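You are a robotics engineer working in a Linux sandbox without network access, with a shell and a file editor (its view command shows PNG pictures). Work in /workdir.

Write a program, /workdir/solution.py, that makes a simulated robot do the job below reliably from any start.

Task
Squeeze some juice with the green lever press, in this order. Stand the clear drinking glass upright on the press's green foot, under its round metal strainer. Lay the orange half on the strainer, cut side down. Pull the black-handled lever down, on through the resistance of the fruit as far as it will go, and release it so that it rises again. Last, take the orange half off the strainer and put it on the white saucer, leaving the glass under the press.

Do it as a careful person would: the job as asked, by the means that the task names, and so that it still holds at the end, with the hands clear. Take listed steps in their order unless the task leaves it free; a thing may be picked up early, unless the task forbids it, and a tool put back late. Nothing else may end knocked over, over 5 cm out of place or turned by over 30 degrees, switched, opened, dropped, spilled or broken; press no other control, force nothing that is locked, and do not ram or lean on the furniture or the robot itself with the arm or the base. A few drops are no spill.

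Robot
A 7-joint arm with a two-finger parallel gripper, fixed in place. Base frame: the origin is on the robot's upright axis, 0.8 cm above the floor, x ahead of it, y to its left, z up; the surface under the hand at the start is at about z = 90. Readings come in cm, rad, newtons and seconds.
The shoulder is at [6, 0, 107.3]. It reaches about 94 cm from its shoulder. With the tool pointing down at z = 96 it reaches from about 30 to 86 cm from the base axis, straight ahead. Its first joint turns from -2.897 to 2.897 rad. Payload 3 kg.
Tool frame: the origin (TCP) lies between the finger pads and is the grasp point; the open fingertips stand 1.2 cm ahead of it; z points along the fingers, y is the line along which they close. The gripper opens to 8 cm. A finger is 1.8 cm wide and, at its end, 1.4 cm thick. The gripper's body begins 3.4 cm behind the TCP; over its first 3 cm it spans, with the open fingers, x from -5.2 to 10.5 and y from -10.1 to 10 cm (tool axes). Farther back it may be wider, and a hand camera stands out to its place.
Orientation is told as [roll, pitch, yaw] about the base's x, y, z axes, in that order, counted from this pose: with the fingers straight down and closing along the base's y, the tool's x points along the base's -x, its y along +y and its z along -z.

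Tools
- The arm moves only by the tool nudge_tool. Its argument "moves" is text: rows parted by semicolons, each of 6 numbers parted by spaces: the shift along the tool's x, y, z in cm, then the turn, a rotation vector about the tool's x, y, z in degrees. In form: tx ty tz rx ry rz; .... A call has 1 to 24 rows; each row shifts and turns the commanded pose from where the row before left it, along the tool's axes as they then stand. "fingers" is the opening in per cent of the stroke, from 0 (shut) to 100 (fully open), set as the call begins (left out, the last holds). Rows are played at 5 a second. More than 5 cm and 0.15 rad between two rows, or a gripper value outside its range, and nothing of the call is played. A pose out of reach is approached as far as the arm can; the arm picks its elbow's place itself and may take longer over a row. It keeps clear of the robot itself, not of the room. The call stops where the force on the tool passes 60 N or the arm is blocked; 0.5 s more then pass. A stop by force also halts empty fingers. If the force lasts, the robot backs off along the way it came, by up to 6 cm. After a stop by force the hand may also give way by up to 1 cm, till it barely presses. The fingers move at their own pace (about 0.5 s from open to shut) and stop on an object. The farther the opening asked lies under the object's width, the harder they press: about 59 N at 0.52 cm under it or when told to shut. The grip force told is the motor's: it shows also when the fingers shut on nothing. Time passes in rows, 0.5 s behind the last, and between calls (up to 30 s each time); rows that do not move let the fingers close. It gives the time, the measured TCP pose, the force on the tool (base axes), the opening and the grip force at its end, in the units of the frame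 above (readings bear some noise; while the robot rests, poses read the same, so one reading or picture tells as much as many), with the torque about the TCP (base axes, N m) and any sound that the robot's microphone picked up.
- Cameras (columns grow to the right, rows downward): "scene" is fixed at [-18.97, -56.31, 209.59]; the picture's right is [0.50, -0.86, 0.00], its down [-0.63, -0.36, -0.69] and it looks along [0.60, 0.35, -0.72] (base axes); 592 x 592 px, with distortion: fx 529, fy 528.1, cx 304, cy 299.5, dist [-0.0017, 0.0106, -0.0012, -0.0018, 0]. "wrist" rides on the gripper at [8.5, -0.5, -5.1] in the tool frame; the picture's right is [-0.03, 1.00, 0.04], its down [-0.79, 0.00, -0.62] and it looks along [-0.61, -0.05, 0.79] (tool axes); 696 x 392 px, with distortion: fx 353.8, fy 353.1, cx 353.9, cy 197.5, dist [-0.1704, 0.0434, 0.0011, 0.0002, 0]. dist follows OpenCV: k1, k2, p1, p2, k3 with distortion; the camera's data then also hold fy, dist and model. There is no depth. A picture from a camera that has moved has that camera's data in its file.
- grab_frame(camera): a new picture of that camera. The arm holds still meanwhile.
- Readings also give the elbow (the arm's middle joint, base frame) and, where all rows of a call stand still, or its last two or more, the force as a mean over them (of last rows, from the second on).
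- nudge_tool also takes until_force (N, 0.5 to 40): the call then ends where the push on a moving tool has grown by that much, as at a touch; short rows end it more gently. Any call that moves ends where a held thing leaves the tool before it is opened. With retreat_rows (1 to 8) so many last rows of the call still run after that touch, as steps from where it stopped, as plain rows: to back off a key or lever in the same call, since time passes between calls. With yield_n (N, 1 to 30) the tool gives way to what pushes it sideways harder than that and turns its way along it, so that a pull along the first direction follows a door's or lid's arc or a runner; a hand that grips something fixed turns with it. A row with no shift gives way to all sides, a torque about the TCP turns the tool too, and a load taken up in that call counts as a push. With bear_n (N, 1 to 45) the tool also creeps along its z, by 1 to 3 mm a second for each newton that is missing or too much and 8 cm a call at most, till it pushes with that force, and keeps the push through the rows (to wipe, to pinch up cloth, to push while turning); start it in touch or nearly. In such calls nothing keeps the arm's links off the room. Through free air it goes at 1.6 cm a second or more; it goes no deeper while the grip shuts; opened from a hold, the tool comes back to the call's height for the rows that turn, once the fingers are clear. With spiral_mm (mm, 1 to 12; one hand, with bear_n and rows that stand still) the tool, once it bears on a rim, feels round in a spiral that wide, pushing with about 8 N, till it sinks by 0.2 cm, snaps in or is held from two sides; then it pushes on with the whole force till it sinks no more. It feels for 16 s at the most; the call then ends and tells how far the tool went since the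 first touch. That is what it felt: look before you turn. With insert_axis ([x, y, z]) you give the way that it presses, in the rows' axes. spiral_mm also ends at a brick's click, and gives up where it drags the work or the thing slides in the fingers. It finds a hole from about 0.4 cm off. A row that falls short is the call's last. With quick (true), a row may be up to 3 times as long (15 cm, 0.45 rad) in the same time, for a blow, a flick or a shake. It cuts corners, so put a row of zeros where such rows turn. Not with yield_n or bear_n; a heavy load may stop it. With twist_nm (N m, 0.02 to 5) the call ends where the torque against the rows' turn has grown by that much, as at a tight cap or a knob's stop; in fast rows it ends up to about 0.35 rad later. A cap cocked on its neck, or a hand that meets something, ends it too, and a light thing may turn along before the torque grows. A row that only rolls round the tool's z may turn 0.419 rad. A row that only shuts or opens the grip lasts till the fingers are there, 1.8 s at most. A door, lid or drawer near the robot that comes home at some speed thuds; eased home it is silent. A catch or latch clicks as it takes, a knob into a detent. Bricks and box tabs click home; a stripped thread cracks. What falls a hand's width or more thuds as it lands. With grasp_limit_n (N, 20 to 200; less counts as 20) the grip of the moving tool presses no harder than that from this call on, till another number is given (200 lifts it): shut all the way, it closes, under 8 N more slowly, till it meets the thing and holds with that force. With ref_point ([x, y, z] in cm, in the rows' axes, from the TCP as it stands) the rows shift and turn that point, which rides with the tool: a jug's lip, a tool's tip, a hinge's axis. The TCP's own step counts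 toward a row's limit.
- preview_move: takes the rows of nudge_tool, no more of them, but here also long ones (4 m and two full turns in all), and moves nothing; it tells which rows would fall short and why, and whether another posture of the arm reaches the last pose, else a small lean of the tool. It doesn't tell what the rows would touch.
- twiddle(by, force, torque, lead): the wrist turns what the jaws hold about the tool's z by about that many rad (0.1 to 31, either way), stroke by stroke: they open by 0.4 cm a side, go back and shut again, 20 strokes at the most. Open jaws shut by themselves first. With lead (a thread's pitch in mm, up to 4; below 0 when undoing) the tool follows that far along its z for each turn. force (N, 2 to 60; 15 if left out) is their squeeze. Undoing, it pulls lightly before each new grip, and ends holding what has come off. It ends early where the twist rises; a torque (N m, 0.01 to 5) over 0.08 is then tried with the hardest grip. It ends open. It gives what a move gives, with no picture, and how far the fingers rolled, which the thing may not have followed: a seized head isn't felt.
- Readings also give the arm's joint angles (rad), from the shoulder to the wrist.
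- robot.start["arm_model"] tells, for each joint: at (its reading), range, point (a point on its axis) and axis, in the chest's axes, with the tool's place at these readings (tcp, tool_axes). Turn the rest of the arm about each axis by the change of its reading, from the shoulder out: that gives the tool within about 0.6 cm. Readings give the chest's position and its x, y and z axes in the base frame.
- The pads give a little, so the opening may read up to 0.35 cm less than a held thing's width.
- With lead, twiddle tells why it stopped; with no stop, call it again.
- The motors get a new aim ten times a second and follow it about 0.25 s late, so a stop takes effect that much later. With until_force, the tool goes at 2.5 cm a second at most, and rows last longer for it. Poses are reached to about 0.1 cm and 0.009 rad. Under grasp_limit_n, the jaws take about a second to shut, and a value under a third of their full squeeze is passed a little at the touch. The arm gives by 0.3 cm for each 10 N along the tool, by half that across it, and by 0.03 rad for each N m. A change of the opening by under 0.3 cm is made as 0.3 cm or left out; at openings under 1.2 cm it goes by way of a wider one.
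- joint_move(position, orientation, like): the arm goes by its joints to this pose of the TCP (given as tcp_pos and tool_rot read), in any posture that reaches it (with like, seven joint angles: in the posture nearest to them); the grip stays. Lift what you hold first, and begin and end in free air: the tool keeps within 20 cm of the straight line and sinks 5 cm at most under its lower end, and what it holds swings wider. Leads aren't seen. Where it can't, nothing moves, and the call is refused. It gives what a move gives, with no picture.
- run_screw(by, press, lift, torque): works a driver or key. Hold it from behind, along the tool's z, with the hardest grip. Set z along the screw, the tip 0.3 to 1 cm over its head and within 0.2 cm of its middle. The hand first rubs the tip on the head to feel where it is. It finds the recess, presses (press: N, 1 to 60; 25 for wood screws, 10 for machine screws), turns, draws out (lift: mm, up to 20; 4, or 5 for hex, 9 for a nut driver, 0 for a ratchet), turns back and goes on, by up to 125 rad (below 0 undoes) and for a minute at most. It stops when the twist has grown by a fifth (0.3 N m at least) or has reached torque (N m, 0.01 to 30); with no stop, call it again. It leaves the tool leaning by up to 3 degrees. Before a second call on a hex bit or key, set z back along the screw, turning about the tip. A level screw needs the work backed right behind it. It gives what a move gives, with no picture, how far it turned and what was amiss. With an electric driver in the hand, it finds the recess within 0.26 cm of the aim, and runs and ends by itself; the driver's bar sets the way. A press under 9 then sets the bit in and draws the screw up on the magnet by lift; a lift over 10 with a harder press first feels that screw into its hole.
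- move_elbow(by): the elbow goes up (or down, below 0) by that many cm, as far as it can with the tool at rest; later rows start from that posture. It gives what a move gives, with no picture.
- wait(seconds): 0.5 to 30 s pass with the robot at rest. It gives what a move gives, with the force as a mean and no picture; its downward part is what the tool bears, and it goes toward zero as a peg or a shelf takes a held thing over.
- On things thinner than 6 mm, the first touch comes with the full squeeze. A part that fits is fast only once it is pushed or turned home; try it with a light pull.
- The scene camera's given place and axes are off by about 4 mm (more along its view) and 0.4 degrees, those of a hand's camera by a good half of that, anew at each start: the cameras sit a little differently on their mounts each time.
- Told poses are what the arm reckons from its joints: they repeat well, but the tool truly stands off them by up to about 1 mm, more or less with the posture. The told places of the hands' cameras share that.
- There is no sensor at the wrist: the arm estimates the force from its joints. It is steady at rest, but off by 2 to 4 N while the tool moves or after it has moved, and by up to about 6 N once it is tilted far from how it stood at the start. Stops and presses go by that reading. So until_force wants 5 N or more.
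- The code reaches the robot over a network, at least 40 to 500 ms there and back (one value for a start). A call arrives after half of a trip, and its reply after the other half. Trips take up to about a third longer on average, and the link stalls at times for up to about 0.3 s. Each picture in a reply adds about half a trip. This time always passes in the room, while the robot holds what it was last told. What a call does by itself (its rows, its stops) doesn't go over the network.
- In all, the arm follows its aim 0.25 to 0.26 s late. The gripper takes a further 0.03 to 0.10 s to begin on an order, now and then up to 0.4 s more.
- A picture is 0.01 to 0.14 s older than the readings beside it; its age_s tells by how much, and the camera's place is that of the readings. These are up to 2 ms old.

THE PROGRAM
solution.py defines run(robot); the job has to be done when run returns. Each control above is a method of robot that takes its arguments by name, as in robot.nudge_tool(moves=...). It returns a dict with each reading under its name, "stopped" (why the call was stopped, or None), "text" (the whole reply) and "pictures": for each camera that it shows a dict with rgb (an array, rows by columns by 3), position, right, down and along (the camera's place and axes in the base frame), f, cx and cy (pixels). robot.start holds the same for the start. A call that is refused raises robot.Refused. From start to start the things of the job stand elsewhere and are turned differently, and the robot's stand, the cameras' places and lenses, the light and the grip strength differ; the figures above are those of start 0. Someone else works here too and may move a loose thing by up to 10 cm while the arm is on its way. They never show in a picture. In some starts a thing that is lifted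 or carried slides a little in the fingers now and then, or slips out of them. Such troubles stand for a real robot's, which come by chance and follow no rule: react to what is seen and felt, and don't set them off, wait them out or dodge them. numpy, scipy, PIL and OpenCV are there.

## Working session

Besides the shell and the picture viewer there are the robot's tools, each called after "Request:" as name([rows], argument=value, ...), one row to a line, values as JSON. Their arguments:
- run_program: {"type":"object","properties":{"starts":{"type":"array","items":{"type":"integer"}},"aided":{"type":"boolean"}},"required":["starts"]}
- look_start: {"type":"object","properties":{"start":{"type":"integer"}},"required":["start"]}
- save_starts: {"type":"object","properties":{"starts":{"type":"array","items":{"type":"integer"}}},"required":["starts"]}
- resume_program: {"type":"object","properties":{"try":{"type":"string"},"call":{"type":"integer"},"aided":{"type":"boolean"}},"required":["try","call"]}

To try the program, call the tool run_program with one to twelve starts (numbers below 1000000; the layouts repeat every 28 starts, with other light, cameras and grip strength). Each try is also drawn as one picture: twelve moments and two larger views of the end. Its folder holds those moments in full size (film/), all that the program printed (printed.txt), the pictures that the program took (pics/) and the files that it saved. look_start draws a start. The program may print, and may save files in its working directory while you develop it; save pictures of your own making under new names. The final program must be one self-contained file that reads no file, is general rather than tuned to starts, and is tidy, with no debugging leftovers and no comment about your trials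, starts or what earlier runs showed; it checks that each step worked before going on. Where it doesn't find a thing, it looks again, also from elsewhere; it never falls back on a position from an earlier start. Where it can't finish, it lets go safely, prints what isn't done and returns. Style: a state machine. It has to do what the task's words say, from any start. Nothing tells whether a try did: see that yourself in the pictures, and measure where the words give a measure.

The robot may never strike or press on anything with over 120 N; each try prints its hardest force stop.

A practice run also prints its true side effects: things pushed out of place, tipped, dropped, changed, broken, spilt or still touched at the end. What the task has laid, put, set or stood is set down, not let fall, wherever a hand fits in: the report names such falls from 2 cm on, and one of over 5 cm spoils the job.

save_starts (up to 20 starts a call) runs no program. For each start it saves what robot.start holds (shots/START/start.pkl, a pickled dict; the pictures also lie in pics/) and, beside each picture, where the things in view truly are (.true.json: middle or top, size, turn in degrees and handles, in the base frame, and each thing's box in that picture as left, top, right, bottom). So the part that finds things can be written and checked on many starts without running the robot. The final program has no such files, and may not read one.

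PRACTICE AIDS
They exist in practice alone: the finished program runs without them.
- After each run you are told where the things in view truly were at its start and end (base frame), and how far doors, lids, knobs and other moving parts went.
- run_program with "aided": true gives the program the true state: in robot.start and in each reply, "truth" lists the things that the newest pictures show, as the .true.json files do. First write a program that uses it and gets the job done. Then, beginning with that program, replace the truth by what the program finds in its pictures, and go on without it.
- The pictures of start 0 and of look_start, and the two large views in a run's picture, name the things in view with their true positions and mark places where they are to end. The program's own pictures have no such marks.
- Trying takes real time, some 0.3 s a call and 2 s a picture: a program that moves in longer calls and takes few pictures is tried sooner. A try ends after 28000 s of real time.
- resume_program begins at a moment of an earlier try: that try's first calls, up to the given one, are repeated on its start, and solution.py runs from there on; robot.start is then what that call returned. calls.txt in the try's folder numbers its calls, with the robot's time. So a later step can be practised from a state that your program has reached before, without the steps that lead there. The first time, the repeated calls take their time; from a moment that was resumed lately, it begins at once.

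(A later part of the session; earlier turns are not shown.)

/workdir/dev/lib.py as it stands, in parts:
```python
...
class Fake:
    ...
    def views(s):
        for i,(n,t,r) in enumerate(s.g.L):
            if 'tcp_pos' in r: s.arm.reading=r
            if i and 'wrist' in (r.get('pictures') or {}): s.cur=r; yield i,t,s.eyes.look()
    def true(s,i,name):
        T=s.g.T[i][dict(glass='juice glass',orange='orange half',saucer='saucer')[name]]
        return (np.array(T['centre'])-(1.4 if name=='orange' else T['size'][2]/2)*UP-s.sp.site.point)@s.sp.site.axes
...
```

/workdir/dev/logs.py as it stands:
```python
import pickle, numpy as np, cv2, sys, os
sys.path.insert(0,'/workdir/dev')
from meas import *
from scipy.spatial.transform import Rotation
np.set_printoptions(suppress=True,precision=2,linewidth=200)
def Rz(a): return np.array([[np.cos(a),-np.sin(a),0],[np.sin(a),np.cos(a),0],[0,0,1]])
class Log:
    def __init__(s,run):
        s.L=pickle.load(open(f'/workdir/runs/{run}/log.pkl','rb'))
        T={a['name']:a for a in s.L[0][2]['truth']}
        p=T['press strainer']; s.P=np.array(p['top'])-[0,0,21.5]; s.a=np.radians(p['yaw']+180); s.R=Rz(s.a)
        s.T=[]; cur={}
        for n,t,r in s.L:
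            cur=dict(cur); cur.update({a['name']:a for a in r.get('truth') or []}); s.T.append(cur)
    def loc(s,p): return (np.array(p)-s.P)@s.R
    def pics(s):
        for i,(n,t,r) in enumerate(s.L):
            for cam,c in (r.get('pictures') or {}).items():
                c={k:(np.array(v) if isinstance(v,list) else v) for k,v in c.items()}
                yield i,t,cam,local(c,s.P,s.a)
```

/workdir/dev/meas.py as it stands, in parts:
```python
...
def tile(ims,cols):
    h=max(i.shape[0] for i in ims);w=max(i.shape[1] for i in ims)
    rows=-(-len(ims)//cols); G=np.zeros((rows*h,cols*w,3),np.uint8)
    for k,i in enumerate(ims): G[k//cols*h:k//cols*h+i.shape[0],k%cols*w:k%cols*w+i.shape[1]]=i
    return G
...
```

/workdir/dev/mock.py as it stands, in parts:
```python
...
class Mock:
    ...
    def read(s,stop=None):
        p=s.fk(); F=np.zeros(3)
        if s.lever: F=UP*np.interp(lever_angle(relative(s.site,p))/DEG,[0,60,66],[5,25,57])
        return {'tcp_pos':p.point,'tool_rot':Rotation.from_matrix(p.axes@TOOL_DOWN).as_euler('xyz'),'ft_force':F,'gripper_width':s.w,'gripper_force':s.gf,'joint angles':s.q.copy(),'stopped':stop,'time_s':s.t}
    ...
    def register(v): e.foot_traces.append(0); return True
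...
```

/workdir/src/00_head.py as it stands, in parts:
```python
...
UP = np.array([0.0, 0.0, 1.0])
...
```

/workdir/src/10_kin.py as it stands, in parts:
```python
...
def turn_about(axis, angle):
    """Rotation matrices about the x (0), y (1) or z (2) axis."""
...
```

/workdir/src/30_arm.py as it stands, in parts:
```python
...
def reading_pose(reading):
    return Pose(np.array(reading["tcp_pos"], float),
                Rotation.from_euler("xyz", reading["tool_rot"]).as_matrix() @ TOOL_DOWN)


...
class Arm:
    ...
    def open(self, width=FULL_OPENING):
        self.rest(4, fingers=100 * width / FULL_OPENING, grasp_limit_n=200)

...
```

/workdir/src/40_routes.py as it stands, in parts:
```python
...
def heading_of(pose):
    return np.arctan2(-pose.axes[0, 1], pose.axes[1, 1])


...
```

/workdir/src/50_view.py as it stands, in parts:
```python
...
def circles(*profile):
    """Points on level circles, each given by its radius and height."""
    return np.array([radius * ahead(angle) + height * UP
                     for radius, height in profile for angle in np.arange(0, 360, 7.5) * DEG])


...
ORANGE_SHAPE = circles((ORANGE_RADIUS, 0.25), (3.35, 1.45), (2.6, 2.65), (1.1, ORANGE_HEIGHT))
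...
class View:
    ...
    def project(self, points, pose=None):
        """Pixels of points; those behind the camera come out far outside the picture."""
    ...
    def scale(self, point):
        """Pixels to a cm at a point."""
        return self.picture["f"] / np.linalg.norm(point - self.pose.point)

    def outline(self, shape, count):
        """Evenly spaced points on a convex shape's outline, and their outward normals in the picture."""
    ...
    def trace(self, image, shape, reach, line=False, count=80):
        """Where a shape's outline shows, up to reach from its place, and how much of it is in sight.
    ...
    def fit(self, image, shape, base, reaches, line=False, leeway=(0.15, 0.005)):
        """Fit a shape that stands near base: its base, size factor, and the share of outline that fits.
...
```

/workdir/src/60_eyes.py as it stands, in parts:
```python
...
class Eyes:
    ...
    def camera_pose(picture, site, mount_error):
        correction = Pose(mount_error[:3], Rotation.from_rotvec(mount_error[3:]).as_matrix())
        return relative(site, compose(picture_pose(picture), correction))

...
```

Request:
run_program(starts=[0,5,7,13,16,21,24,25], aided=true)

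```text
start 0: the program ran to its end; ended at 258 s after 148 calls; force stops 0; side effects: none; picture: runs/014_start0/film.png
truly, at the start (base frame, cm): juice glass middle [37.1, -52.0, 94.4], turned -179.0 degrees; foot of the orange press top [55.8, -15.1, 90.6], turned 174.0 degrees; orange half middle [36.4, 7.7, 90.6]; press strainer top [55.8, -15.1, 110.7], turned 174.0 degrees; orange press lever middle [59.4, -15.4, 130.8], turned to -0.0 degrees (shut 0.0, open 68.0); saucer middle [64.3, 8.3, 90.2], turned -91.0 degrees; nut hopper lid middle [68.4, 27.9, 143.8], turned to -0.0 degrees (shut 0.0, open 100.0); nut mill run key middle [55.2, 21.7, 104.2], slid to -0.0 (shut 0.0, open 0.4); nut butter mill power switch middle [55.8, 36.7, 95.1], turned to -25.0 degrees (shut -25.0, open 25.0)
truly, at the end (base frame, cm): juice glass middle [55.5, -15.8, 95.8], turned -118.0 degrees; orange half middle [64.3, 8.4, 91.0]; press strainer top [55.8, -15.1, 110.7], turned 174.0 degrees; orange press lever middle [59.4, -15.4, 130.8], turned to -0.0 degrees (shut 0.0, open 68.0); saucer middle [64.4, 8.2, 90.2], turned -91.0 degrees; carbonator clamp lever middle [55.9, -53.3, 124.4], turned to 0.0 degrees (shut 0.0, open 60.0); gas key middle [59.3, -47.1, 100.2], slid to -0.0 (shut 0.0, open 0.4)
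truly, parts that move: orange press lever turns from 0 (shut) to 68 (open) degrees: -0 at the start, -0 to 66.8 on the way, -0 at the end; nut hopper lid turns from 0 (shut) to 100 (open) degrees: -0 at the start, -0 to -0 on the way, -0 at the end; nut mill run key slides from 0 (shut) to 4 (open) mm: -0 at the start, -0 to -0 on the way, -0 at the end; nut butter mill power switch turns from -25 (shut) to 25 (open) degrees: -25 at the start, -25 to -25 on the way, -25 at the end; carbonator clamp lever turns from 0 (shut) to 60 (open) degrees: 0 at the start, 0 to 0 on the way, 0 at the end; gas key slides from 0 (shut) to 4 (open) mm: -0 at the start, -0 to -0 on the way, -0 at the end; gas cylinder valve turns from 0 (shut) to 90 (open) degrees: 0 at the start, 0 to 0 on the way, 0 at the end; top label drawer slides from 0 (shut) to 400 (open) mm: 0 at the start, 0 to 0 on the way, 0 at the end
Done: the juice is in the glass under the press, and the orange half is on the saucer.

start 5: the program ran to its end; ended at 278 s after 158 calls; force stops 0; side effects: none; picture: runs/014_start5/film.png
truly, at the start (base frame, cm): juice glass middle [39.2, -12.8, 95.1], turned -105.0 degrees; foot of the orange press top [58.9, 12.6, 91.8], turned -178.0 degrees; orange half middle [35.8, 30.7, 91.8]; press strainer top [58.9, 12.6, 111.9], turned -178.0 degrees; orange press lever middle [62.5, 12.7, 132.0], turned to -0.0 degrees (shut 0.0, open 68.0); saucer middle [71.1, 35.6, 91.4], turned -155.0 degrees; carbonator clamp lever middle [64.4, -25.2, 125.5], turned to 0.0 degrees (shut 0.0, open 60.0); gas cylinder valve middle [71.8, -33.9, 122.1], turned to 0.0 degrees (shut 0.0, open 90.0); gas key middle [66.9, -18.6, 101.4], slid to -0.0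 (shut 0.0, open 0.4); table water bottle middle [41.8, -40.0, 100.4], turned -37.0 degrees
truly, at the end (base frame, cm): juice glass middle [58.8, 11.7, 96.5], turned -104.0 degrees; foot of the orange press top [58.9, 12.6, 91.8], turned -178.0 degrees; orange half middle [71.2, 35.7, 92.2]; press strainer top [58.9, 12.6, 111.9], turned -178.0 degrees; orange press lever middle [62.5, 12.7, 132.0], turned to -0.0 degrees (shut 0.0, open 68.0); saucer middle [71.2, 35.6, 91.4], turned -155.0 degrees; carbonator clamp lever middle [64.4, -25.2, 125.5], turned to 0.0 degrees (shut 0.0, open 60.0); nut mill run key middle [53.1, 48.9, 105.4], slid to -0.0 (shut 0.0, open 0.4); gas key middle [66.9, -18.6, 101.4], slid to -0.0 (shut 0.0, open 0.4)
truly, parts that move: orange press lever turns from 0 (shut) to 68 (open) degrees: -0 at the start, -0 to 66 on the way, -0 at the end; carbonator clamp lever turns from 0 (shut) to 60 (open) degrees: 0 at the start, 0 to 0 on the way, 0 at the end; gas cylinder valve turns from 0 (shut) to 90 (open) degrees: 0 at the start, 0 to 0 on the way, 0 at the end; gas key slides from 0 (shut) to 4 (open) mm: -0 at the start, -0 to -0 on the way, -0 at the end; nut mill run key slides from 0 (shut) to 4 (open) mm: -0 at the start, -0 to -0 on the way, -0 at the end; nut hopper lid turns from 0 (shut) to 100 (open) degrees: -0 at the start, -0 to -0 on the way, -0 at the end; nut butter mill power switch turns from -25 (shut) to 25 (open) degrees: -25 at the start, -25 to -25 on the way, -25 at the end; top label drawer slides from 0 (shut) to 400 (open) mm: 0 at the start, 0 to 0 on the way, 0 at the end
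Done: the juice is in the glass under the press, and the orange half is on the saucer.

start 7: the program ran to its end; ended at 255 s after 150 calls; force stops 0; side effects: none; picture: runs/014_start7/film.png
truly, at the start (base frame, cm): juice glass middle [38.5, 29.1, 94.2], turned -27.0 degrees; foot of the orange press top [50.3, 41.6, 90.4], turned -140.0 degrees; orange half middle [19.6, 43.3, 90.4]; press strainer top [50.3, 41.6, 110.5], turned -140.0 degrees; orange press lever middle [53.0, 43.9, 130.6], turned to -0.0 degrees (shut 0.0, open 68.0); saucer middle [34.0, 53.0, 90.0], turned 40.0 degrees; carbonator clamp lever middle [77.5, 14.8, 124.1], turned to 0.0 degrees (shut 0.0, open 60.0); table water bottle middle [71.4, -17.6, 99.0], turned -30.0 degrees; gas cylinder valve middle [88.7, 12.4, 120.7], turned to 0.0 degrees (shut 0.0, open 90.0); farm milk bottle middle [81.5, -22.1, 97.5], turned -50.0 degrees
truly, at the end (base frame, cm): juice glass middle [50.1, 41.0, 95.6], turned -47.0 degrees; orange half middle [33.9, 53.0, 90.8]; press strainer top [50.3, 41.6, 110.5], turned -140.0 degrees; orange press lever middle [53.0, 43.9, 130.6], turned to -0.0 degrees (shut 0.0, open 68.0); saucer middle [34.1, 53.1, 90.0], turned 40.0 degrees; nut mill run key middle [23.7, 67.0, 104.0], slid to -0.0 (shut 0.0, open 0.4); carbonator clamp lever middle [77.5, 14.8, 124.1], turned to 0.0 degrees (shut 0.0, open 60.0); gas key middle [75.5, 21.6, 100.0], slid to -0.0 (shut 0.0, open 0.4)
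truly, parts that move: orange press lever turns from 0 (shut) to 68 (open) degrees: -0 at the start, -0 to 66.5 on the way, -0 at the end; carbonator clamp lever turns from 0 (shut) to 60 (open) degrees: 0 at the start, 0 to 0 on the way, 0 at the end; gas cylinder valve turns from 0 (shut) to 90 (open) degrees: 0 at the start, 0 to 0 on the way, 0 at the end; gas key slides from 0 (shut) to 4 (open) mm: -0 at the start, -0 to -0 on the way, -0 at the end; nut mill run key slides from 0 (shut) to 4 (open) mm: -0 at the start, -0 to -0 on the way, -0 at the end; nut hopper lid turns from 0 (shut) to 100 (open) degrees: -0 at the start, -0 to -0 on the way, -0 at the end; nut butter mill power switch turns from -25 (shut) to 25 (open) degrees: -25 at the start, -25 to -25 on the way, -25 at the end; top label drawer slides from 0 (shut) to 400 (open) mm: 0 at the start, 0 to 0 on the way, 0 at the end
Done: the juice is in the glass under the press, and the orange half is on the saucer.

start 13: the program ran to its end; ended at 237 s after 140 calls; force stops 0; side effects: none; picture: runs/014_start13/film.png
truly, at the start (base frame, cm): juice glass middle [24.9, -22.8, 95.2], turned -84.0 degrees; foot of the orange press top [58.0, -26.9, 92.0], turned 134.0 degrees; orange half middle [56.8, 3.2, 92.0]; press strainer top [58.0, -26.9, 112.1], turned 134.0 degrees; orange press lever middle [60.5, -29.5, 132.1], turned to -0.0 degrees (shut 0.0, open 68.0); saucer middle [73.1, -16.1, 91.5], turned 133.0 degrees; nut mill run key middle [81.2, 1.5, 105.6], slid to -0.0 (shut 0.0, open 0.4); nut hopper lid middle [95.3, -2.2, 145.1], turned to -0.0 degrees (shut 0.0, open 100.0)
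truly, at the end (base frame, cm): juice glass middle [57.5, -27.0, 96.6], turned -124.0 degrees; orange half middle [73.4, -16.1, 92.4]; press strainer top [58.0, -26.9, 112.1], turned 134.0 degrees; orange press lever middle [60.5, -29.5, 132.1], turned to -0.0 degrees (shut 0.0, open 68.0); saucer middle [73.4, -16.0, 91.5], turned 133.0 degrees; nut mill run key middle [81.2, 1.5, 105.6], slid to -0.0 (shut 0.0, open 0.4); carbonator clamp lever middle [33.4, -56.2, 125.7], turned to 0.0 degrees (shut 0.0, open 60.0); gas key middle [40.1, -53.7, 101.6], slid to -0.0 (shut 0.0, open 0.4)
truly, parts that move: orange press lever turns from 0 (shut) to 68 (open) degrees: -0 at the start, -0 to 66.5 on the way, -0 at the end; nut mill run key slides from 0 (shut) to 4 (open) mm: -0 at the start, -0 to -0 on the way, -0 at the end; nut hopper lid turns from 0 (shut) to 100 (open) degrees: -0 at the start, -0 to -0 on the way, -0 at the end; nut butter mill power switch turns from -25 (shut) to 25 (open) degrees: -25 at the start, -25 to -25 on the way, -25 at the end; carbonator clamp lever turns from 0 (shut) to 60 (open) degrees: 0 at the start, 0 to 0 on the way, 0 at the end; gas key slides from 0 (shut) to 4 (open) mm: -0 at the start, -0 to -0 on the way, -0 at the end; top label drawer slides from 0 (shut) to 400 (open) mm: 0 at the start, 0 to 0 on the way, 0 at the end
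Done: the juice is in the glass under the press, and the orange half is on the saucer.

start 16: the program ran to its end; ended at 254 s after 148 calls; force stops 0; side effects: none; picture: runs/014_start16/film.png
truly, at the start (base frame, cm): juice glass middle [39.3, 17.5, 94.9], turned 120.0 degrees; foot of the orange press top [53.8, 28.3, 91.0], turned -140.0 degrees; orange half middle [24.8, 31.1, 91.0]; press strainer top [53.8, 28.3, 111.1], turned -140.0 degrees; orange press lever middle [56.6, 30.6, 131.2], turned to -0.0 degrees (shut 0.0, open 68.0); saucer middle [54.2, 53.3, 90.6], turned -35.0 degrees; carbonator clamp lever middle [81.2, 1.6, 124.7], turned to 0.0 degrees (shut 0.0, open 60.0); gas key middle [79.2, 8.4, 100.6], slid to -0.0 (shut 0.0, open 0.4)
truly, at the end (base frame, cm): juice glass middle [53.8, 27.5, 96.3], turned 109.0 degrees; orange half middle [54.3, 53.5, 91.4]; press strainer top [53.8, 28.3, 111.1], turned -140.0 degrees; orange press lever middle [56.6, 30.6, 131.2], turned to -0.0 degrees (shut 0.0, open 68.0); saucer middle [54.2, 53.4, 90.6], turned -35.0 degrees; nut mill run key middle [27.1, 53.5, 104.6], slid to -0.0 (shut 0.0, open 0.4); carbonator clamp lever middle [81.2, 1.6, 124.7], turned to 0.0 degrees (shut 0.0, open 60.0); gas key middle [79.2, 8.4, 100.6], slid to -0.0 (shut 0.0, open 0.4)
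truly, parts that move: orange press lever turns from 0 (shut) to 68 (open) degrees: -0 at the start, -0 to 67 on the way, -0 at the end; carbonator clamp lever turns from 0 (shut) to 60 (open) degrees: 0 at the start, 0 to 0 on the way, 0 at the end; gas key slides from 0 (shut) to 4 (open) mm: -0 at the start, -0 to -0 on the way, -0 at the end; nut mill run key slides from 0 (shut) to 4 (open) mm: -0 at the start, -0 to -0 on the way, -0 at the end; nut hopper lid turns from 0 (shut) to 100 (open) degrees: -0 at the start, -0 to -0 on the way, -0 at the end; nut butter mill power switch turns from -25 (shut) to 25 (open) degrees: -25 at the start, -25 to -25 on the way, -25 at the end; top label drawer slides from 0 (shut) to 400 (open) mm: 0 at the start, 0 to 0 on the way, 0 at the end
Done: the juice is in the glass under the press, and the orange half is on the saucer.

start 21: the program ran to its end; ended at 251 s after 145 calls; force stops 0; side effects: none; picture: runs/014_start21/film.png
truly, at the start (base frame, cm): juice glass middle [19.3, -44.1, 94.8], turned 0.0 degrees; foot of the orange press top [47.1, -37.4, 91.5], turned 132.0 degrees; orange half middle [48.5, -8.9, 91.5]; press strainer top [47.1, -37.4, 111.6], turned 132.0 degrees; orange press lever middle [49.5, -40.1, 131.7], turned to -0.0 degrees (shut 0.0, open 68.0); saucer middle [73.3, -30.5, 91.1], turned -29.0 degrees; nut mill run key middle [71.2, -9.6, 105.1], slid to -0.0 (shut 0.0, open 0.4); nut hopper lid middle [85.1, -13.8, 144.7], turned to -0.0 degrees (shut 0.0, open 100.0); nut butter mill power switch middle [81.6, 1.1, 96.0], turned to -25.0 degrees (shut -25.0, open 25.0)
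truly, at the end (base frame, cm): juice glass middle [46.4, -37.7, 96.2], turned -1.0 degrees; orange half middle [73.5, -30.4, 91.9]; press strainer top [47.1, -37.4, 111.6], turned 132.0 degrees; orange press lever middle [49.5, -40.1, 131.7], turned to -0.0 degrees (shut 0.0, open 68.0); saucer middle [73.5, -30.3, 91.1], turned -29.0 degrees; carbonator clamp lever middle [21.7, -65.9, 125.2], turned to 0.0 degrees (shut 0.0, open 60.0); gas key middle [28.4, -63.6, 101.1], slid to -0.0 (shut 0.0, open 0.4)
truly, parts that move: orange press lever turns from 0 (shut) to 68 (open) degrees: -0 at the start, -0 to 66.1 on the way, -0 at the end; nut mill run key slides from 0 (shut) to 4 (open) mm: -0 at the start, -0 to -0 on the way, -0 at the end; nut hopper lid turns from 0 (shut) to 100 (open) degrees: -0 at the start, -0 to -0 on the way, -0 at the end; nut butter mill power switch turns from -25 (shut) to 25 (open) degrees: -25 at the start, -25 to -25 on the way, -25 at the end; carbonator clamp lever turns from 0 (shut) to 60 (open) degrees: 0 at the start, 0 to 0 on the way, 0 at the end; gas key slides from 0 (shut) to 4 (open) mm: -0 at the start, -0 to -0 on the way, -0 at the end; top label drawer slides from 0 (shut) to 400 (open) mm: 0 at the start, 0 to 0 on the way, 0 at the end
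Done: the juice is in the glass under the press, and the orange half is on the saucer.

start 24: the program ran to its end; ended at 274 s after 147 calls; force stops 1, the hardest at 60 N; side effects: none; picture: runs/014_start24/film.png
truly, at the start (base frame, cm): juice glass middle [63.9, -21.1, 94.8], turned 120.0 degrees; foot of the orange press top [62.4, -7.9, 91.4], turned 179.0 degrees; orange half middle [42.2, 13.1, 91.5]; press strainer top [62.4, -7.9, 111.6], turned 179.0 degrees; orange press lever middle [66.0, -7.9, 131.6], turned to -0.0 degrees (shut 0.0, open 68.0); saucer middle [62.7, 10.4, 91.0], turned 159.0 degrees; nut mill run key middle [58.7, 28.7, 105.0], slid to -0.0 (shut 0.0, open 0.4)
truly, at the end (base frame, cm): juice glass middle [62.1, -8.5, 96.2], turned 149.0 degrees; orange half middle [62.2, 10.6, 91.9]; press strainer top [62.4, -7.9, 111.6], turned 179.0 degrees; orange press lever middle [66.0, -7.9, 131.6], turned to -0.0 degrees (shut 0.0, open 68.0); saucer middle [62.6, 10.5, 91.0], turned 157.0 degrees; nut mill run key middle [58.7, 28.7, 105.0], slid to -0.0 (shut 0.0, open 0.4); carbonator clamp lever middle [65.7, -45.9, 125.2], turned to 0.0 degrees (shut 0.0, open 60.0); gas key middle [68.6, -39.5, 101.0], slid to -0.0 (shut 0.0, open 0.4)
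truly, parts that move: orange press lever turns from 0 (shut) to 68 (open) degrees: -0 at the start, -0 to 64.4 on the way, -0 at the end; nut mill run key slides from 0 (shut) to 4 (open) mm: -0 at the start, -0 to -0 on the way, -0 at the end; nut hopper lid turns from 0 (shut) to 100 (open) degrees: -0 at the start, -0 to -0 on the way, -0 at the end; nut butter mill power switch turns from -25 (shut) to 25 (open) degrees: -25 at the start, -25 to -25 on the way, -25 at the end; carbonator clamp lever turns from 0 (shut) to 60 (open) degrees: 0 at the start, 0 to 0 on the way, 0 at the end; gas key slides from 0 (shut) to 4 (open) mm: -0 at the start, -0 to -0 on the way, -0 at the end; top label drawer slides from 0 (shut) to 400 (open) mm: 0 at the start, 0 to 0 on the way, 0 at the end
Done: the juice is in the glass under the press, and the orange half is on the saucer.

start 25: the program ran to its end; ended at 264 s after 156 calls; force stops 0; side effects: none; picture: runs/014_start25/film.png
truly, at the start (base frame, cm): juice glass middle [-0.7, -55.7, 95.8], turned 55.0 degrees; foot of the orange press top [13.7, -66.4, 92.0], turned 136.0 degrees; orange half middle [12.6, -36.6, 92.0]; press strainer top [13.7, -66.4, 112.1], turned 136.0 degrees; orange press lever middle [16.3, -68.9, 132.1], turned to -0.0 degrees (shut 0.0, open 68.0); saucer middle [33.8, -61.9, 91.5], turned 162.0 degrees; runny honey tap middle [57.2, -5.4, 126.2], turned to -0.0 degrees (shut 0.0, open 55.0); nut butter jar lid middle [33.9, -10.9, 99.2], turned -172.0 degrees; nut hopper lid middle [50.3, -40.7, 145.1], turned to -0.0 degrees (shut 0.0, open 100.0); nut mill run key middle [36.2, -37.3, 105.6], slid to -0.0 (shut 0.0, open 0.4); runny honey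 air vent middle [71.1, -19.0, 152.4], turned to 0.0 degrees (shut 0.0, open 90.0); nut butter mill power switch middle [46.0, -25.9, 96.4], turned to -25.0 degrees (shut -25.0, open 25.0); nut butter jar middle [33.9, -10.9, 95.1], turned -172.0 degrees
truly, at the end (base frame, cm): juice glass middle [12.9, -66.3, 97.2], turned 34.0 degrees; foot of the orange press top [13.7, -66.4, 92.0], turned 136.0 degrees; orange half middle [34.1, -61.9, 92.4]; press strainer top [13.7, -66.4, 112.1], turned 136.0 degrees; orange press lever middle [16.3, -68.9, 132.1], turned to -0.0 degrees (shut 0.0, open 68.0); saucer middle [34.0, -61.9, 91.5], turned 162.0 degrees; carbonator clamp lever middle [-10.1, -96.3, 125.7], turned to 0.0 degrees (shut 0.0, open 60.0); gas key middle [-3.5, -93.6, 101.6], slid to -0.0 (shut 0.0, open 0.4)
truly, parts that move: orange press lever turns from 0 (shut) to 68 (open) degrees: -0 at the start, -0 to 65.6 on the way, -0 at the end; runny honey tap turns from 0 (shut) to 55 (open) degrees: -0 at the start, -0 to -0 on the way, -0 at the end; nut hopper lid turns from 0 (shut) to 100 (open) degrees: -0 at the start, -0 to -0 on the way, -0 at the end; nut mill run key slides from 0 (shut) to 4 (open) mm: -0 at the start, -0 to -0 on the way, -0 at the end; runny honey air vent turns from 0 (shut) to 90 (open) degrees: 0 at the start, 0 to 0 on the way, 0 at the end; nut butter mill power switch turns from -25 (shut) to 25 (open) degrees: -25 at the start, -25 to -25 on the way, -25 at the end; top label drawer slides from 0 (shut) to 400 (open) mm: 0 at the start, 0 to 0 on the way, 0 at the end; gas key slides from 0 (shut) to 4 (open) mm: -0 at the start, -0 to -0 on the way, -0 at the end
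Done: the juice is in the glass under the press, and the orange half is on the saucer.
```

```bash
cd /workdir && cat > dev/digest.py <<'E'
import sys,re
for run in sys.argv[1:]:
    L=open(run+'/out.txt').read().splitlines(); o=[]; st=''; pos={}
    for k,l in enumerate(L):
        m=re.match(r'\[\d+\] \d+s (\w+)',l)
        if m:
            st=m[1]
            if st=='RELEASE_LEVER': o.append('pull'+l[l.index(' F '):])
            continue
        m=re.search(r'\[(\d+)\] find (\w+) \[(.*?)\] *(\[.*?\])?',l)
        if m:
            sh=max(map(float,m[3].split(','))) if m[3] else 0
            e=re.search(r'err \[(.*?)\]',l); e=max(abs(float(x)) for x in e[1].split()[:2]) if e else 0
            p=[float(x) for x in m[4][1:-1].split()] if m[4] else None
            mv=p and m[2] in pos and max(abs(a-b) for a,b in zip(p,pos[m[2]]))>0.8
            if sh<0.7 or e>0.6 or mv: o.append(f'{st}[{m[1]}] {m[2]} sh {sh} e {e}'+(f' moved {pos[m[2]]}->{p}' if mv else ''))
            if p: pos[m[2]]=p
        elif 'grasp' in l: pos.pop(l.split()[2],None)
        elif 'STOP' in l and 'touch True' not in ''.join(L[k+1:k+3]): o.append(st+l[:95])
        elif 'False' in l or 'REFUSED' in l or ('SOUND' in l and st!='PULL_LEVER') or (l[0] not in ' [' and not l.startswith('Done')): o.append(st+' '+l.strip()[:110])
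    print(run.split('/')[-1],' | '.join(o))
E
python3 dev/digest.py runs/013_start{1,3,6,8,9,10} runs/014*
```

```text
013_start1 STAGE_GLASS   STOP nudge_tool 53.3 stopped in row 7: the held thing left the tool; the commanded pose is n | STAGE_GLASS STAGE_GLASS: stopped in row 7: the held thing left the tool; the commanded pose is now the measured one | TAKE_ORANGE[100] orange sh 0.65 e 0.13 | pull F [ 1. -7. 56.] angle 65.7 | RELEASE_LEVER DBG handle [-1.68 -1.64 -1.58] | SERVE_ORANGE[176] orange sh 0.68 e 0.02
013_start3 SURVEY[21] glass sh 0 e 0 | pull F [ -0. -12.  56.] angle 65.4 | RELEASE_LEVER DBG handle [-1.68 -1.64 -1.6 ] | SERVE_ORANGE[145] orange sh 0.69 e 0.04
013_start6 TAKE_GLASS[27] glass sh 0.9 e 0.12 moved [-21.98, -13.74, 0.0]->[-24.92, -18.64, 0.0] | pull F [ -1. -12.  56.] angle 65.6 | RELEASE_LEVER DBG handle [-1.67 -1.61 -1.51] | SERVE_ORANGE[145] orange sh 0.61 e 0.02
013_start8 SURVEY[19] saucer sh 1.0 e 0.69 | TAKE_GLASS[27] glass sh 0.77 e 0.23 moved [-3.47, -20.41, 0.0]->[1.68, -18.65, 0.0] | TAKE_ORANGE[85] orange sh 0.91 e 0.66 | TAKE_ORANGE[87] orange sh 0.97 e 0.62 | INSPECT[103] orange sh 0.86 e 0.65 | pull F [-2. -4. 57.] angle 66.8 | RELEASE_LEVER DBG handle [-1.72 -1.66 -1.59] | INSPECT[138] orange sh 0.84 e 0.84 | TAKE_ORANGE[142] orange sh 0.9 e 0.85 | TAKE_ORANGE[144] orange sh 0.88 e 0.75 | SERVE_ORANGE[162] saucer sh 0.76 e 0.71 | SERVE_ORANGE[162] orange sh 1.0 e 0.64
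013_start9 SURVEY[19] glass sh 0 e 0 | SURVEY[24] saucer sh 1.0 e 0.68 | TAKE_GLASS[32] glass sh 0.97 e 0.61 | TAKE_GLASS[34] glass sh 0.57 e 0.67 | INSPECT[59] glass sh 1.0 e 0.77 | INSPECT[83] glass sh 1.0 e 0.76 | INSPECT[83] orange sh 0.9 e 0.64 | pull F [-1. -3. 56.] angle 66.9 | RELEASE_LEVER DBG handle [-1.61 -1.57 -1.52] | INSPECT[118] glass sh 1.0 e 0.74 | INSPECT[118] orange sh 0.89 e 0.73 | TAKE_ORANGE[122] orange sh 0.94 e 0.78 | TAKE_ORANGE[124] orange sh 0.89 e 0.61 | SERVE_ORANGE[142] saucer sh 0.91 e 0.44 moved [-3.65, 24.01, 0.0]->[-4.79, 23.8, 0.0] | INSPECT[149] glass sh 1.0 e 0.75
013_start10 pull F [  0. -17.  54.] angle 64.2 | RELEASE_LEVER DBG handle [-1.62 -1.61 -1.59]
014_start0 SURVEY[22] saucer sh 1.0 e 0.81 | pull F [ 3.  1. 56.] angle 66.5
014_start13 SURVEY[19] saucer sh 1.0 e 0.62 | INSPECT[76] orange sh 0.86 e 0.66 | pull F [ 1. -1. 57.] angle 66.3 | INSPECT[111] orange sh 0.82 e 0.72 | TAKE_ORANGE[116] orange sh 0.94 e 0.73 | SERVE_ORANGE[135] orange sh 0.61 e 0.18
014_start16 pull F [ 6.  3. 58.] angle 66.7 | SERVE_ORANGE[143] orange sh 0.61 e 0.55
014_start21 pull F [ 2. -5. 57.] angle 65.8
014_start24 SURVEY[20] saucer sh 1.0 e 0.75 | pull F [  4. -15.  55.] angle 63.9 | SERVE_ORANGE[131] saucer sh 1.0 e 0.38 moved [-0.35, 17.56, 0.0]->[-0.33, 18.4, 0.0] | SERVE_ORANGE   STOP nudge_tool 260.2 stopped in row 1: the force on the tool passed its limit at 60 N (the  | SERVE_ORANGE[142] orange sh 0.65 e 0.15
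014_start25 pull F [ 0. 13. 55.] angle 65.4
014_start5 TAKE_GLASS[31] glass sh 0.7 e 0.08 moved [-20.73, -24.55, 0.0]->[-13.81, -24.17, 0.0] | pull F [ 1. -6. 56.] angle 65.8
014_start7 HOOK_LEVER REFUSED joint_move it found no way there; nothing moved | pull F [ 2. -7. 56.] angle 66.4 | INSPECT[123] orange sh 0.81 e 0.68 | TAKE_ORANGE[127] orange sh 0.86 e 0.71
```

```bash
cd /workdir && cat > dev/trace.py <<'E'
import sys; sys.path.insert(0,'/workdir/dev')
from logs import *
g=Log(sys.argv[1].split('/')[-1]); names=dict(g='juice glass',o='orange half',s='saucer')
for i in range(int(sys.argv[2]),int(sys.argv[3])):
    n,t,r=g.L[i]
    if 'tcp_pos' not in r or 'ft_force' not in r: continue
    tr={x['name']:x for x in r.get('truth') or []}
    print(i,n[:5],r.get('time_s'),g.loc(r['tcp_pos']),r.get('gripper_width'),r.get('gripper_force'),(np.array(r.get('ft_force'))@g.R).round(0),*[(k+str(g.loc(tr[names[k]]['centre']))+str(tr[names[k]].get('tilt')) if names[k] in tr else '-') for k in sys.argv[4]],(r['stopped'] or '')[:int(sys.argv[5]) if len(sys.argv)>5 else 0])
E
python3 dev/trace.py 014_start24 130 143 os 400; grep -h "find orange\|measure\|grasp orange" runs/013_start8/out.txt runs/014_start13/out.txt | cut -c1-130
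```

```text
130 nudge 249.4 [-8.49 17.52 15.11] 6.16 21.6 [-2.  1. -1.] o[-8.01 17.56 14.9 ]None s[-0.02 18.3   0.9 ]0 
132 nudge 251.8 [-3.99 17.53  8.56] 6.16 21.3 [-0.  0. -2.] o[-3.51 17.54  8.4 ]None s[-0.02 18.3   0.9 ]0 
134 nudge 254.1 [-0.88 18.46  4.8 ] 6.16 20.9 [-2.  0. -0.] o[-0.32 18.5   4.6 ]None s[-0.02 18.3   0.9 ]0 
135 nudge 255.7 [-0.9  18.48  4.82] 6.16 21.3 [-2.  0. -0.] o[-0.42 18.5   4.6 ]None s[-0.02 18.3   0.9 ]0 
136 nudge 259.2 [-0.56 18.45  2.22] 6.16 21.2 [-1. -0.  2.] o[-0.02 18.5   2.  ]None s[-0.02 18.3   0.9 ]0 stopped in row 13: the force on the tool changed by as much as was asked; the commanded pose now lies on the row's line, as far along as the tool got
137 nudge 260.2 [-0.61 18.56  2.5 ] 6.66 7.7 [-2.  2.  1.] o[-0.42 18.6   1.9 ]None s[-0.12 18.4   0.9 ]0 stopped in row 1: the force on the tool passed its limit at 60 N (the readings are from after the stop); the commanded pose is now the measured one
138 nudge 261.2 [-0.59 18.42  2.66] 6.55 10.7 [-1.  1. -3.] o[-0.42 18.5   2.  ]None s[-0.12 18.4   0.9 ]0 
139 nudge 263.1 [-0.57 18.42  2.76] 8.01 0.0 [-1.  1. -2.] o[-0.52 18.49  1.8 ]None s[-0.12 18.4   0.9 ]0 
140 nudge 265.4 [-1.   18.36  6.53] 8.01 0.0 [-2.  1. -1.] o[-0.52 18.49  1.8 ]None s[-0.12 18.4   0.9 ]0 
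141 nudge 267.4 [-7.45 18.29 15.47] 8.01 0.0 [-1.  1. -1.] o[-0.52 18.49  1.8 ]None s[-0.12 18.4   0.9 ]0 
   [19] measure_glass [ 7.52 10.47] [7.5, 7.1, 10.6] traces 4 site [-0.24  0.14  0.03] mount [ 0.06  0.11 -0.04]
   [19] find orange [0.91, 0, 1.0, 0.93] [-22.59  19.8    0.  ] err [-0.38  0.35  0.03]
   [85] find orange [0.91] [-22.88  19.6    0.  ] err [-0.66  0.15  0.03]
   [87] find orange [0.97] [-22.84  19.63   0.  ] err [-0.62  0.18  0.03]
   [89] grasp orange tilt 23 6.03 24.6 [-22.22  19.65   0.17]
   [103] find orange [0.86] [-0.32 -0.05 21.5 ] err [-0.65  0.2   0.03]
   [138] find orange [0.84] [-0.5  -0.09 21.5 ] err [-0.84  0.16  0.03]
   [142] find orange [0.9] [-0.51 -0.07 21.5 ] err [-0.85  0.18  0.03]
   [144] find orange [0.88] [-0.41 -0.05 21.5 ] err [-0.75  0.2   0.03]
   [146] grasp orange tilt 23 5.96 25.5 [ 0.34 -0.15 21.67]
   [162] find orange [1.0] [ 3.81 23.03  0.  ] err [-0.64 -0.05 -0.37]
   [19] measure_glass [0 0] [7.0, 6.6, 9.3] traces 4 site [-0.01  0.21 -0.11] mount [ 0.09 -0.07 -0.11]
   [19] measure_glass [0 0] [7.0, 6.6, 9.3] traces 4 site [-0.01  0.21 -0.11] mount [ 0.09 -0.07 -0.11]
   [19] measure_glass [6.94 9.38] [7.0, 6.6, 9.3] traces 4 site [-0.01  0.21 -0.11] mount [ 0.09 -0.07 -0.11]
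   [19] measure_glass [6.94 9.38] [7.0, 6.6, 9.3] traces 4 site [-0.01  0.21 -0.11] mount [ 0.09 -0.07 -0.11]
   [19] find orange [0.79, 0, 0.81, 0.91] [-22.59  19.84   0.  ] err [-0.28 -0.08 -0.11]
   [26] measure_glass [7.02 9.14] [7.0, 6.6, 9.3] traces 4 site [-0.01  0.21 -0.11] mount [ 0.09 -0.07 -0.11]
   [28] measure_glass [7.02 9.18] [7.0, 6.6, 9.3] traces 4 site [-0.01  0.21 -0.11] mount [ 0.09 -0.07 -0.11]
   [59] find orange [0.75] [-22.7   19.99   0.  ] err [-0.39  0.06 -0.11]
   [61] find orange [0.88] [-22.8   20.03   0.  ] err [-0.49  0.11 -0.11]
   [63] grasp orange tilt 23 6.08 23.1 [-22.24  20.     0.21]
   [76] find orange [0.86] [-0.36  0.12 21.5 ] err [-0.66  0.12 -0.11]
   [111] find orange [0.82] [-0.49  0.1  21.5 ] err [-0.72  0.17 -0.11]
   [116] find orange [0.94] [-0.5  0.1 21.5] err [-0.73  0.16 -0.11]
   [118] find orange [0.89] [-0.36  0.11 21.5 ] err [-0.6   0.17 -0.11]
   [120] grasp orange tilt 23 6.06 24.5 [ 0.23  0.07 21.71]
   [135] find orange [0.61] [ 2.92 18.5   0.  ] err [-0.18  0.06 -0.51]
```

```bash
cd /workdir && python3 - <<'E'
import sys,glob; sys.path.insert(0,'dev')
from logs import *
for run in sorted(glob.glob('runs/01[234]*')):
    g=Log(run[5:])
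    for i,(n,t,r) in enumerate(g.L):
        if t=='serve_orange' and 'asked' in (r.get('stopped') or ''):
            s0=g.loc(g.T[i-1]['saucer']['centre'])
            print(run[5:],'off',(g.loc(r['tcp_pos'])-s0)[:2],*['| z %.2f w %.1f Fz %.0f oz %.1f ds %.1f'%(g.loc(g.L[k][2]['tcp_pos'])[2],g.L[k][2]['gripper_width'],g.L[k][2]['ft_force'][2],g.loc(g.T[k]['orange half']['centre'])[2],np.linalg.norm(g.loc(g.T[k]['saucer']['centre'])-s0)) for k in range(i,i+4)]); break
E
```

```text
012_start2 off [0.15 0.05] | z 2.33 w 6.3 Fz 2 oz 2.2 ds 0.1 | z 2.53 w 7.4 Fz 6 oz 1.8 ds 0.1 | z 2.95 w 7.4 Fz -1 oz 1.8 ds 0.1 | z 2.94 w 8.0 Fz -1 oz 1.8 ds 0.4
013_start1 off [-0.37  0.06] | z 2.99 w 6.1 Fz 2 oz 2.4 ds 0.0 | z 2.99 w 6.1 Fz 2 oz 2.5 ds 0.0 | z 2.52 w 6.1 Fz 2 oz 2.0 ds 0.1 | z 2.56 w 7.4 Fz 2 oz 1.8 ds 0.2
013_start10 off [-0.32  0.34] | z 2.45 w 6.2 Fz 3 oz 2.0 ds 0.2 | z 2.54 w 7.4 Fz 3 oz 1.8 ds 0.2 | z 2.94 w 7.4 Fz 0 oz 1.8 ds 0.4 | z 2.99 w 8.0 Fz 1 oz 1.8 ds 0.4
013_start3 off [-0.3   0.18] | z 2.53 w 6.0 Fz 1 oz 2.0 ds 0.2 | z 2.58 w 7.4 Fz 2 oz 1.8 ds 0.3 | z 3.04 w 7.4 Fz 1 oz 1.8 ds 0.2 | z 3.04 w 8.0 Fz 1 oz 1.8 ds 0.2
013_start5 off [-0.14 -0.15] | z 2.41 w 6.1 Fz 1 oz 2.0 ds 0.1 | z 2.53 w 7.4 Fz 5 oz 1.8 ds 0.1 | z 3.00 w 7.4 Fz 1 oz 1.8 ds 0.1 | z 2.97 w 8.0 Fz 0 oz 1.8 ds 0.1
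013_start6 off [-0.19 -0.28] | z 2.62 w 6.0 Fz 1 oz 2.0 ds 0.0 | z 2.62 w 7.5 Fz -0 oz 1.8 ds 0.0 | z 3.07 w 7.5 Fz -2 oz 1.8 ds 0.0 | z 3.07 w 8.0 Fz -2 oz 1.8 ds 0.0
013_start8 off [-0.65  0.01] | z 2.54 w 5.9 Fz 0 oz 2.0 ds 0.0 | z 2.57 w 7.4 Fz -0 oz 1.8 ds 0.1 | z 2.96 w 7.4 Fz -1 oz 1.8 ds 0.1 | z 3.07 w 8.0 Fz -1 oz 1.8 ds 0.1
013_start9 off [-0.25 -0.09] | z 2.44 w 6.1 Fz 2 oz 1.9 ds 0.3 | z 2.54 w 7.4 Fz 4 oz 1.8 ds 0.2 | z 2.99 w 7.4 Fz -0 oz 1.8 ds 0.1 | z 3.00 w 8.0 Fz -1 oz 1.8 ds 0.1
014_start0 off [-0.34 -0.11] | z 2.38 w 6.0 Fz 2 oz 2.0 ds 0.1 | z 2.55 w 7.4 Fz 7 oz 1.8 ds 0.1 | z 2.98 w 7.4 Fz 0 oz 1.8 ds 0.1 | z 2.98 w 8.0 Fz 0 oz 1.8 ds 0.1
014_start13 off [-0.44  0.21] | z 2.30 w 6.0 Fz -1 oz 1.9 ds 0.1 | z 2.48 w 7.4 Fz 3 oz 1.8 ds 0.3 | z 2.95 w 7.4 Fz -0 oz 1.8 ds 0.3 | z 2.96 w 8.0 Fz -0 oz 1.8 ds 0.3
014_start16 off [-0.13  0.06] | z 2.37 w 6.1 Fz 3 oz 2.0 ds 0.0 | z 2.54 w 7.4 Fz 5 oz 1.8 ds 0.1 | z 2.95 w 7.4 Fz -1 oz 1.8 ds 0.1 | z 2.95 w 8.0 Fz -1 oz 1.8 ds 0.1
014_start21 off [-0.28 -0.01] | z 2.34 w 6.0 Fz 3 oz 2.0 ds 0.2 | z 2.49 w 7.4 Fz 6 oz 1.8 ds 0.3 | z 2.92 w 7.4 Fz 2 oz 1.8 ds 0.3 | z 2.92 w 8.0 Fz 2 oz 1.8 ds 0.3
014_start24 off [-0.54  0.15] | z 2.22 w 6.2 Fz 2 oz 2.0 ds 0.0 | z 2.50 w 6.7 Fz 1 oz 1.9 ds 0.1 | z 2.66 w 6.5 Fz -3 oz 2.0 ds 0.1 | z 2.76 w 8.0 Fz -2 oz 1.8 ds 0.1
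014_start25 off [-0.28  0.25] | z 2.41 w 6.0 Fz 2 oz 1.9 ds 0.1 | z 2.46 w 7.4 Fz 2 oz 1.8 ds 0.2 | z 2.87 w 7.4 Fz -0 oz 1.8 ds 0.2 | z 2.87 w 8.0 Fz -1 oz 1.8 ds 0.2
014_start5 off [-0.22 -0.15] | z 2.43 w 6.1 Fz 3 oz 2.0 ds 0.0 | z 2.58 w 7.4 Fz 5 oz 1.8 ds 0.1 | z 3.01 w 7.4 Fz 1 oz 1.8 ds 0.1 | z 3.00 w 8.0 Fz 1 oz 1.8 ds 0.1
014_start7 off [-0.51  0.03] | z 2.44 w 6.1 Fz 4 oz 2.0 ds 0.3 | z 2.62 w 7.4 Fz 4 oz 1.8 ds 0.1 | z 3.07 w 7.4 Fz 0 oz 1.8 ds 0.1 | z 3.08 w 8.0 Fz 0 oz 1.8 ds 0.1
```

```bash
cd /workdir && cat > dev/grasperr.py <<'E'
import sys,glob; sys.path.insert(0,'/workdir/dev')
from lib import *
for run in sys.argv[1:]:
    g=Log(run.split('/')[-1]); o=[]
    for i,(n,t,r) in enumerate(g.L[:-1]):
        if t in('take_glass','take_orange') and g.L[i+1][1]!=t and r.get('gripper_force',0)>5:
            name='juice glass' if t=='take_glass' else 'orange half'
            p=reading_pose(r); h=heading_of(p); R=turn_about(2,h)
            b=np.array(g.T[i-(4 if t=='take_glass' else 2)][name]['centre']); d=(b-p.point)@R
            o.append(f"{name[0]} {d[:2]}"+(f" dia {g.T[0][name]['size'][0]} push {((np.array(g.T[i-1][name]['centre'])-b)@R)[:2]} tilt {g.T[i-1][name]['tilt']},{g.T[i][name]['tilt']}" if t=='take_glass' else ''))
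    print(run.split('/')[-1],*o)
E
python3 dev/grasperr.py runs/01[234]* | cut -c1-200
```

```text
012_start2 j [ 0.48 -0.11] dia 7.4 push [0. 0.] tilt 0,0 o [ 0.08 -0.26] o [ 0.1  -0.24]
013_start0 j [ 0.55 -0.05] dia 6.7 push [0. 0.] tilt 0,0 o [ 0.33 -0.04] o [0.3  0.07] o [ 0.32 -0.05] o [ 0.31 -0.08] o [ 0.31 -0.03] o [ 0.35 -0.01] o [0.33 0.02] o [0.3  0.01] o [0.35 0.04]
013_start1 j [ 0.63 -0.15] dia 6.7 push [0. 0.] tilt 0,0 j [ 0.63 -0.18] dia 6.7 push [0. 0.] tilt 0,0 o [0.26 0.01] o [ 0.41 -0.02]
013_start10 j [ 0.63 -0.11] dia 6.8 push [0. 0.] tilt 0,0 o [ 0.36 -0.08] o [ 0.43 -0.11]
013_start3 j [ 0.54 -0.13] dia 6.8 push [0. 0.] tilt 0,0 o [ 0.36 -0.06] o [ 0.42 -0.1 ]
013_start5 j [0.46 0.1 ] dia 6.8 push [0. 0.] tilt 0,0 o [0.21 0.08] o [0.33 0.02]
013_start6 j [ 0.56 -0.05] dia 7.1 push [0. 0.] tilt 0,0 o [ 0.26 -0.08] o [ 0.44 -0.09]
013_start8 j [ 0.8  -0.14] dia 7.5 push [0. 0.] tilt 0,0 j [ 1.06 -0.15] dia 7.5 push [0. 0.] tilt 0,0 o [ 0.67 -0.18] o [ 0.81 -0.14]
013_start9 j [ 1.47 -0.05] dia 7.6 push [0. 0.] tilt 0,0 o [ 0.45 -0.06] o [ 0.6  -0.06]
014_start0 j [ 0.55 -0.01] dia 6.7 push [0. 0.] tilt 0,0 o [0.28 0.01] o [ 0.35 -0.02]
014_start13 j [ 0.68 -0.09] dia 7.0 push [0. 0.] tilt 0,0 o [ 0.46 -0.12] o [ 0.6  -0.18]
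014_start16 j [ 0.73 -0.08] dia 7.7 push [0. 0.] tilt 0,0 o [ 0.19 -0.08] o [ 0.3  -0.03]
014_start21 j [ 0.72 -0.1 ] dia 7.4 push [0. 0.] tilt 0,0 o [ 0.32 -0.08] o [ 0.4  -0.07]
014_start24 j [ 0.91 -0.24] dia 7.3 push [0. 0.] tilt 0,1 o [ 0.4  -0.18] o [ 0.41 -0.2 ]
014_start25 j [ 0.44 -0.11] dia 6.7 push [0. 0.] tilt 0,0 o [ 0.35 -0.12] o [ 0.45 -0.12]
014_start5 j [0.46 0.05] dia 6.8 push [0. 0.] tilt 0,0 o [ 0.25 -0.  ] o [ 0.32 -0.  ]
014_start7 j [ 0.7  -0.09] dia 7.2 push [0. 0.] tilt 0,0 o [ 0.49 -0.03] o [ 0.6  -0.08]
```

```bash
cd /workdir && cat > /tmp/t3.py <<'E'
import sys; sys.path.insert(0,'/workdir/dev')
from lib import *
ims=[]
for run in ('012_start2','013_start8','014_start13'):
    f=Fake(run); k=0
    for i,t,v in f.views():
        if t=='survey' and len(f.eyes.foot_traces)<4: f.eyes.register(v)
        if t=='take_orange' or (t=='serve_orange' and f.arm.opening>7.5):
            k+=1
            if k==3: continue
            tr=f.true(i,'orange'); b,fac,sh=v.fit(v.redness,ORANGE_SHAPE,tr*[1,1,0]+(21.5 if tr[2]>9 else 0)*UP,(1.5,.4))
            c=v.project(tr+1.4*UP); R=v.scale(tr+1.4*UP)*5.2; s=150/R
            im=cv2.warpAffine(np.ascontiguousarray(v.picture['rgb'][...,::-1]),np.array([[s,0,150-s*c[0]],[0,s,150-s*c[1]]]),(300,300),flags=cv2.INTER_CUBIC)
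            for base,col in ((tr,(0,255,0)),(b,(255,0,0))):
                for p in v.project(v.outline(base+ORANGE_SHAPE,60)[0]): cv2.circle(im,tuple(np.int32((p-c)*s+150.5)),1,col,-1)
            cv2.putText(im,f'{(b-tr).round(2)} {sh:.2f}',(2,12),0,.4,(255,255,255)); ims.append(im)
cv2.imwrite('v/a.png',tile(ims,4))
E
python3 /tmp/t3.py
```

```text
(no output)
```

View /workdir/v/a.png

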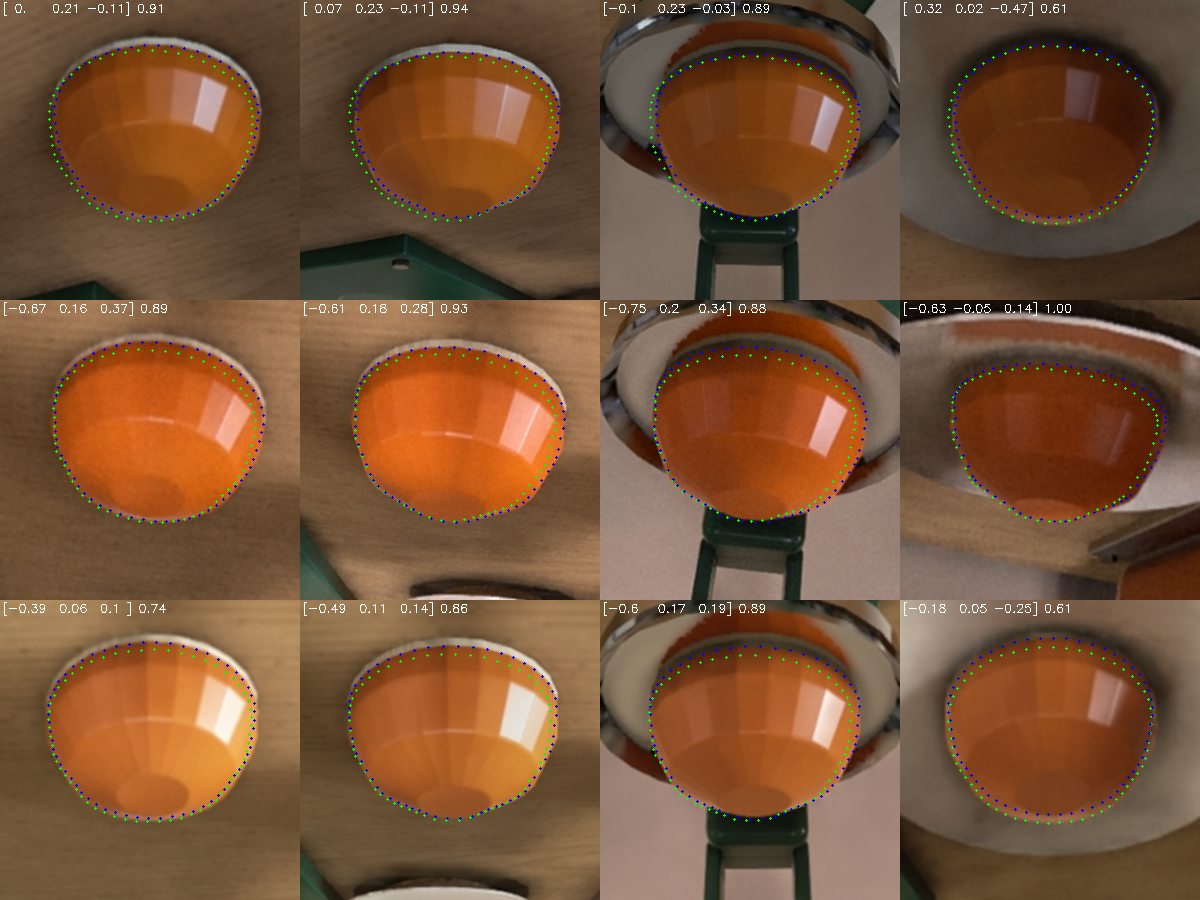

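```bash
cd /workdir && cat > /tmp/t4.py <<'E'
import sys; sys.path.insert(0,'/workdir/dev')
from lib import *
D=[]
for run in sorted(glob.glob('runs/01[24]*')+glob.glob('runs/013_start[13689]')):
    f=Fake(run[5:])
    for i,t,v in f.views():
        if t=='survey' and len(f.eyes.foot_traces)<4: f.eyes.register(v)
        if t=='take_orange':
            tr=f.true(i,'orange'); b,fac,sh=v.fit(v.redness,ORANGE_SHAPE,tr,(1.5,.4))
            T,_=v.trace(v.redness,b+ORANGE_SHAPE,0.3); v.blocked=v.brightness=v.greenness=v.green_edge=v.paleness=v.redness=None
            D.append((v,tr,T,f.eyes.camera_pose(v.picture,f.sp.site,np.zeros(6))))
p0=np.array([3.6,.25,3.35,1.45,2.6,2.65,1.1,3.55])
for raw in (0,1):
    def err(p):
        S=circles(*p.reshape(4,2)); e=[]
        for v,tr,T,P in D: e.append(((v.project(tr+S,P if raw else None)@T.normals.T).max(0)-(T.pixels*T.normals).sum(1))/v.scale(tr))
        return np.concatenate(e+[(p-p0)*1.0])
    r=least_squares(err,p0,loss='soft_l1',f_scale=.15); print('raw mount' if raw else 'fitted mount',r.x,'rms %.3f -> %.3f'%(err(p0).std(),err(r.x).std()),err(p0).mean())
E
python3 /tmp/t4.py
```

```text
fitted mount [3.68 0.17 3.57 1.18 2.91 2.44 1.24 3.55] rms 0.141 -> 0.134 -0.1086011891304534
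raw mount [3.71 0.21 3.42 1.54 2.76 2.57 0.99 3.6 ] rms 0.181 -> 0.174 -0.08908342788479483
```

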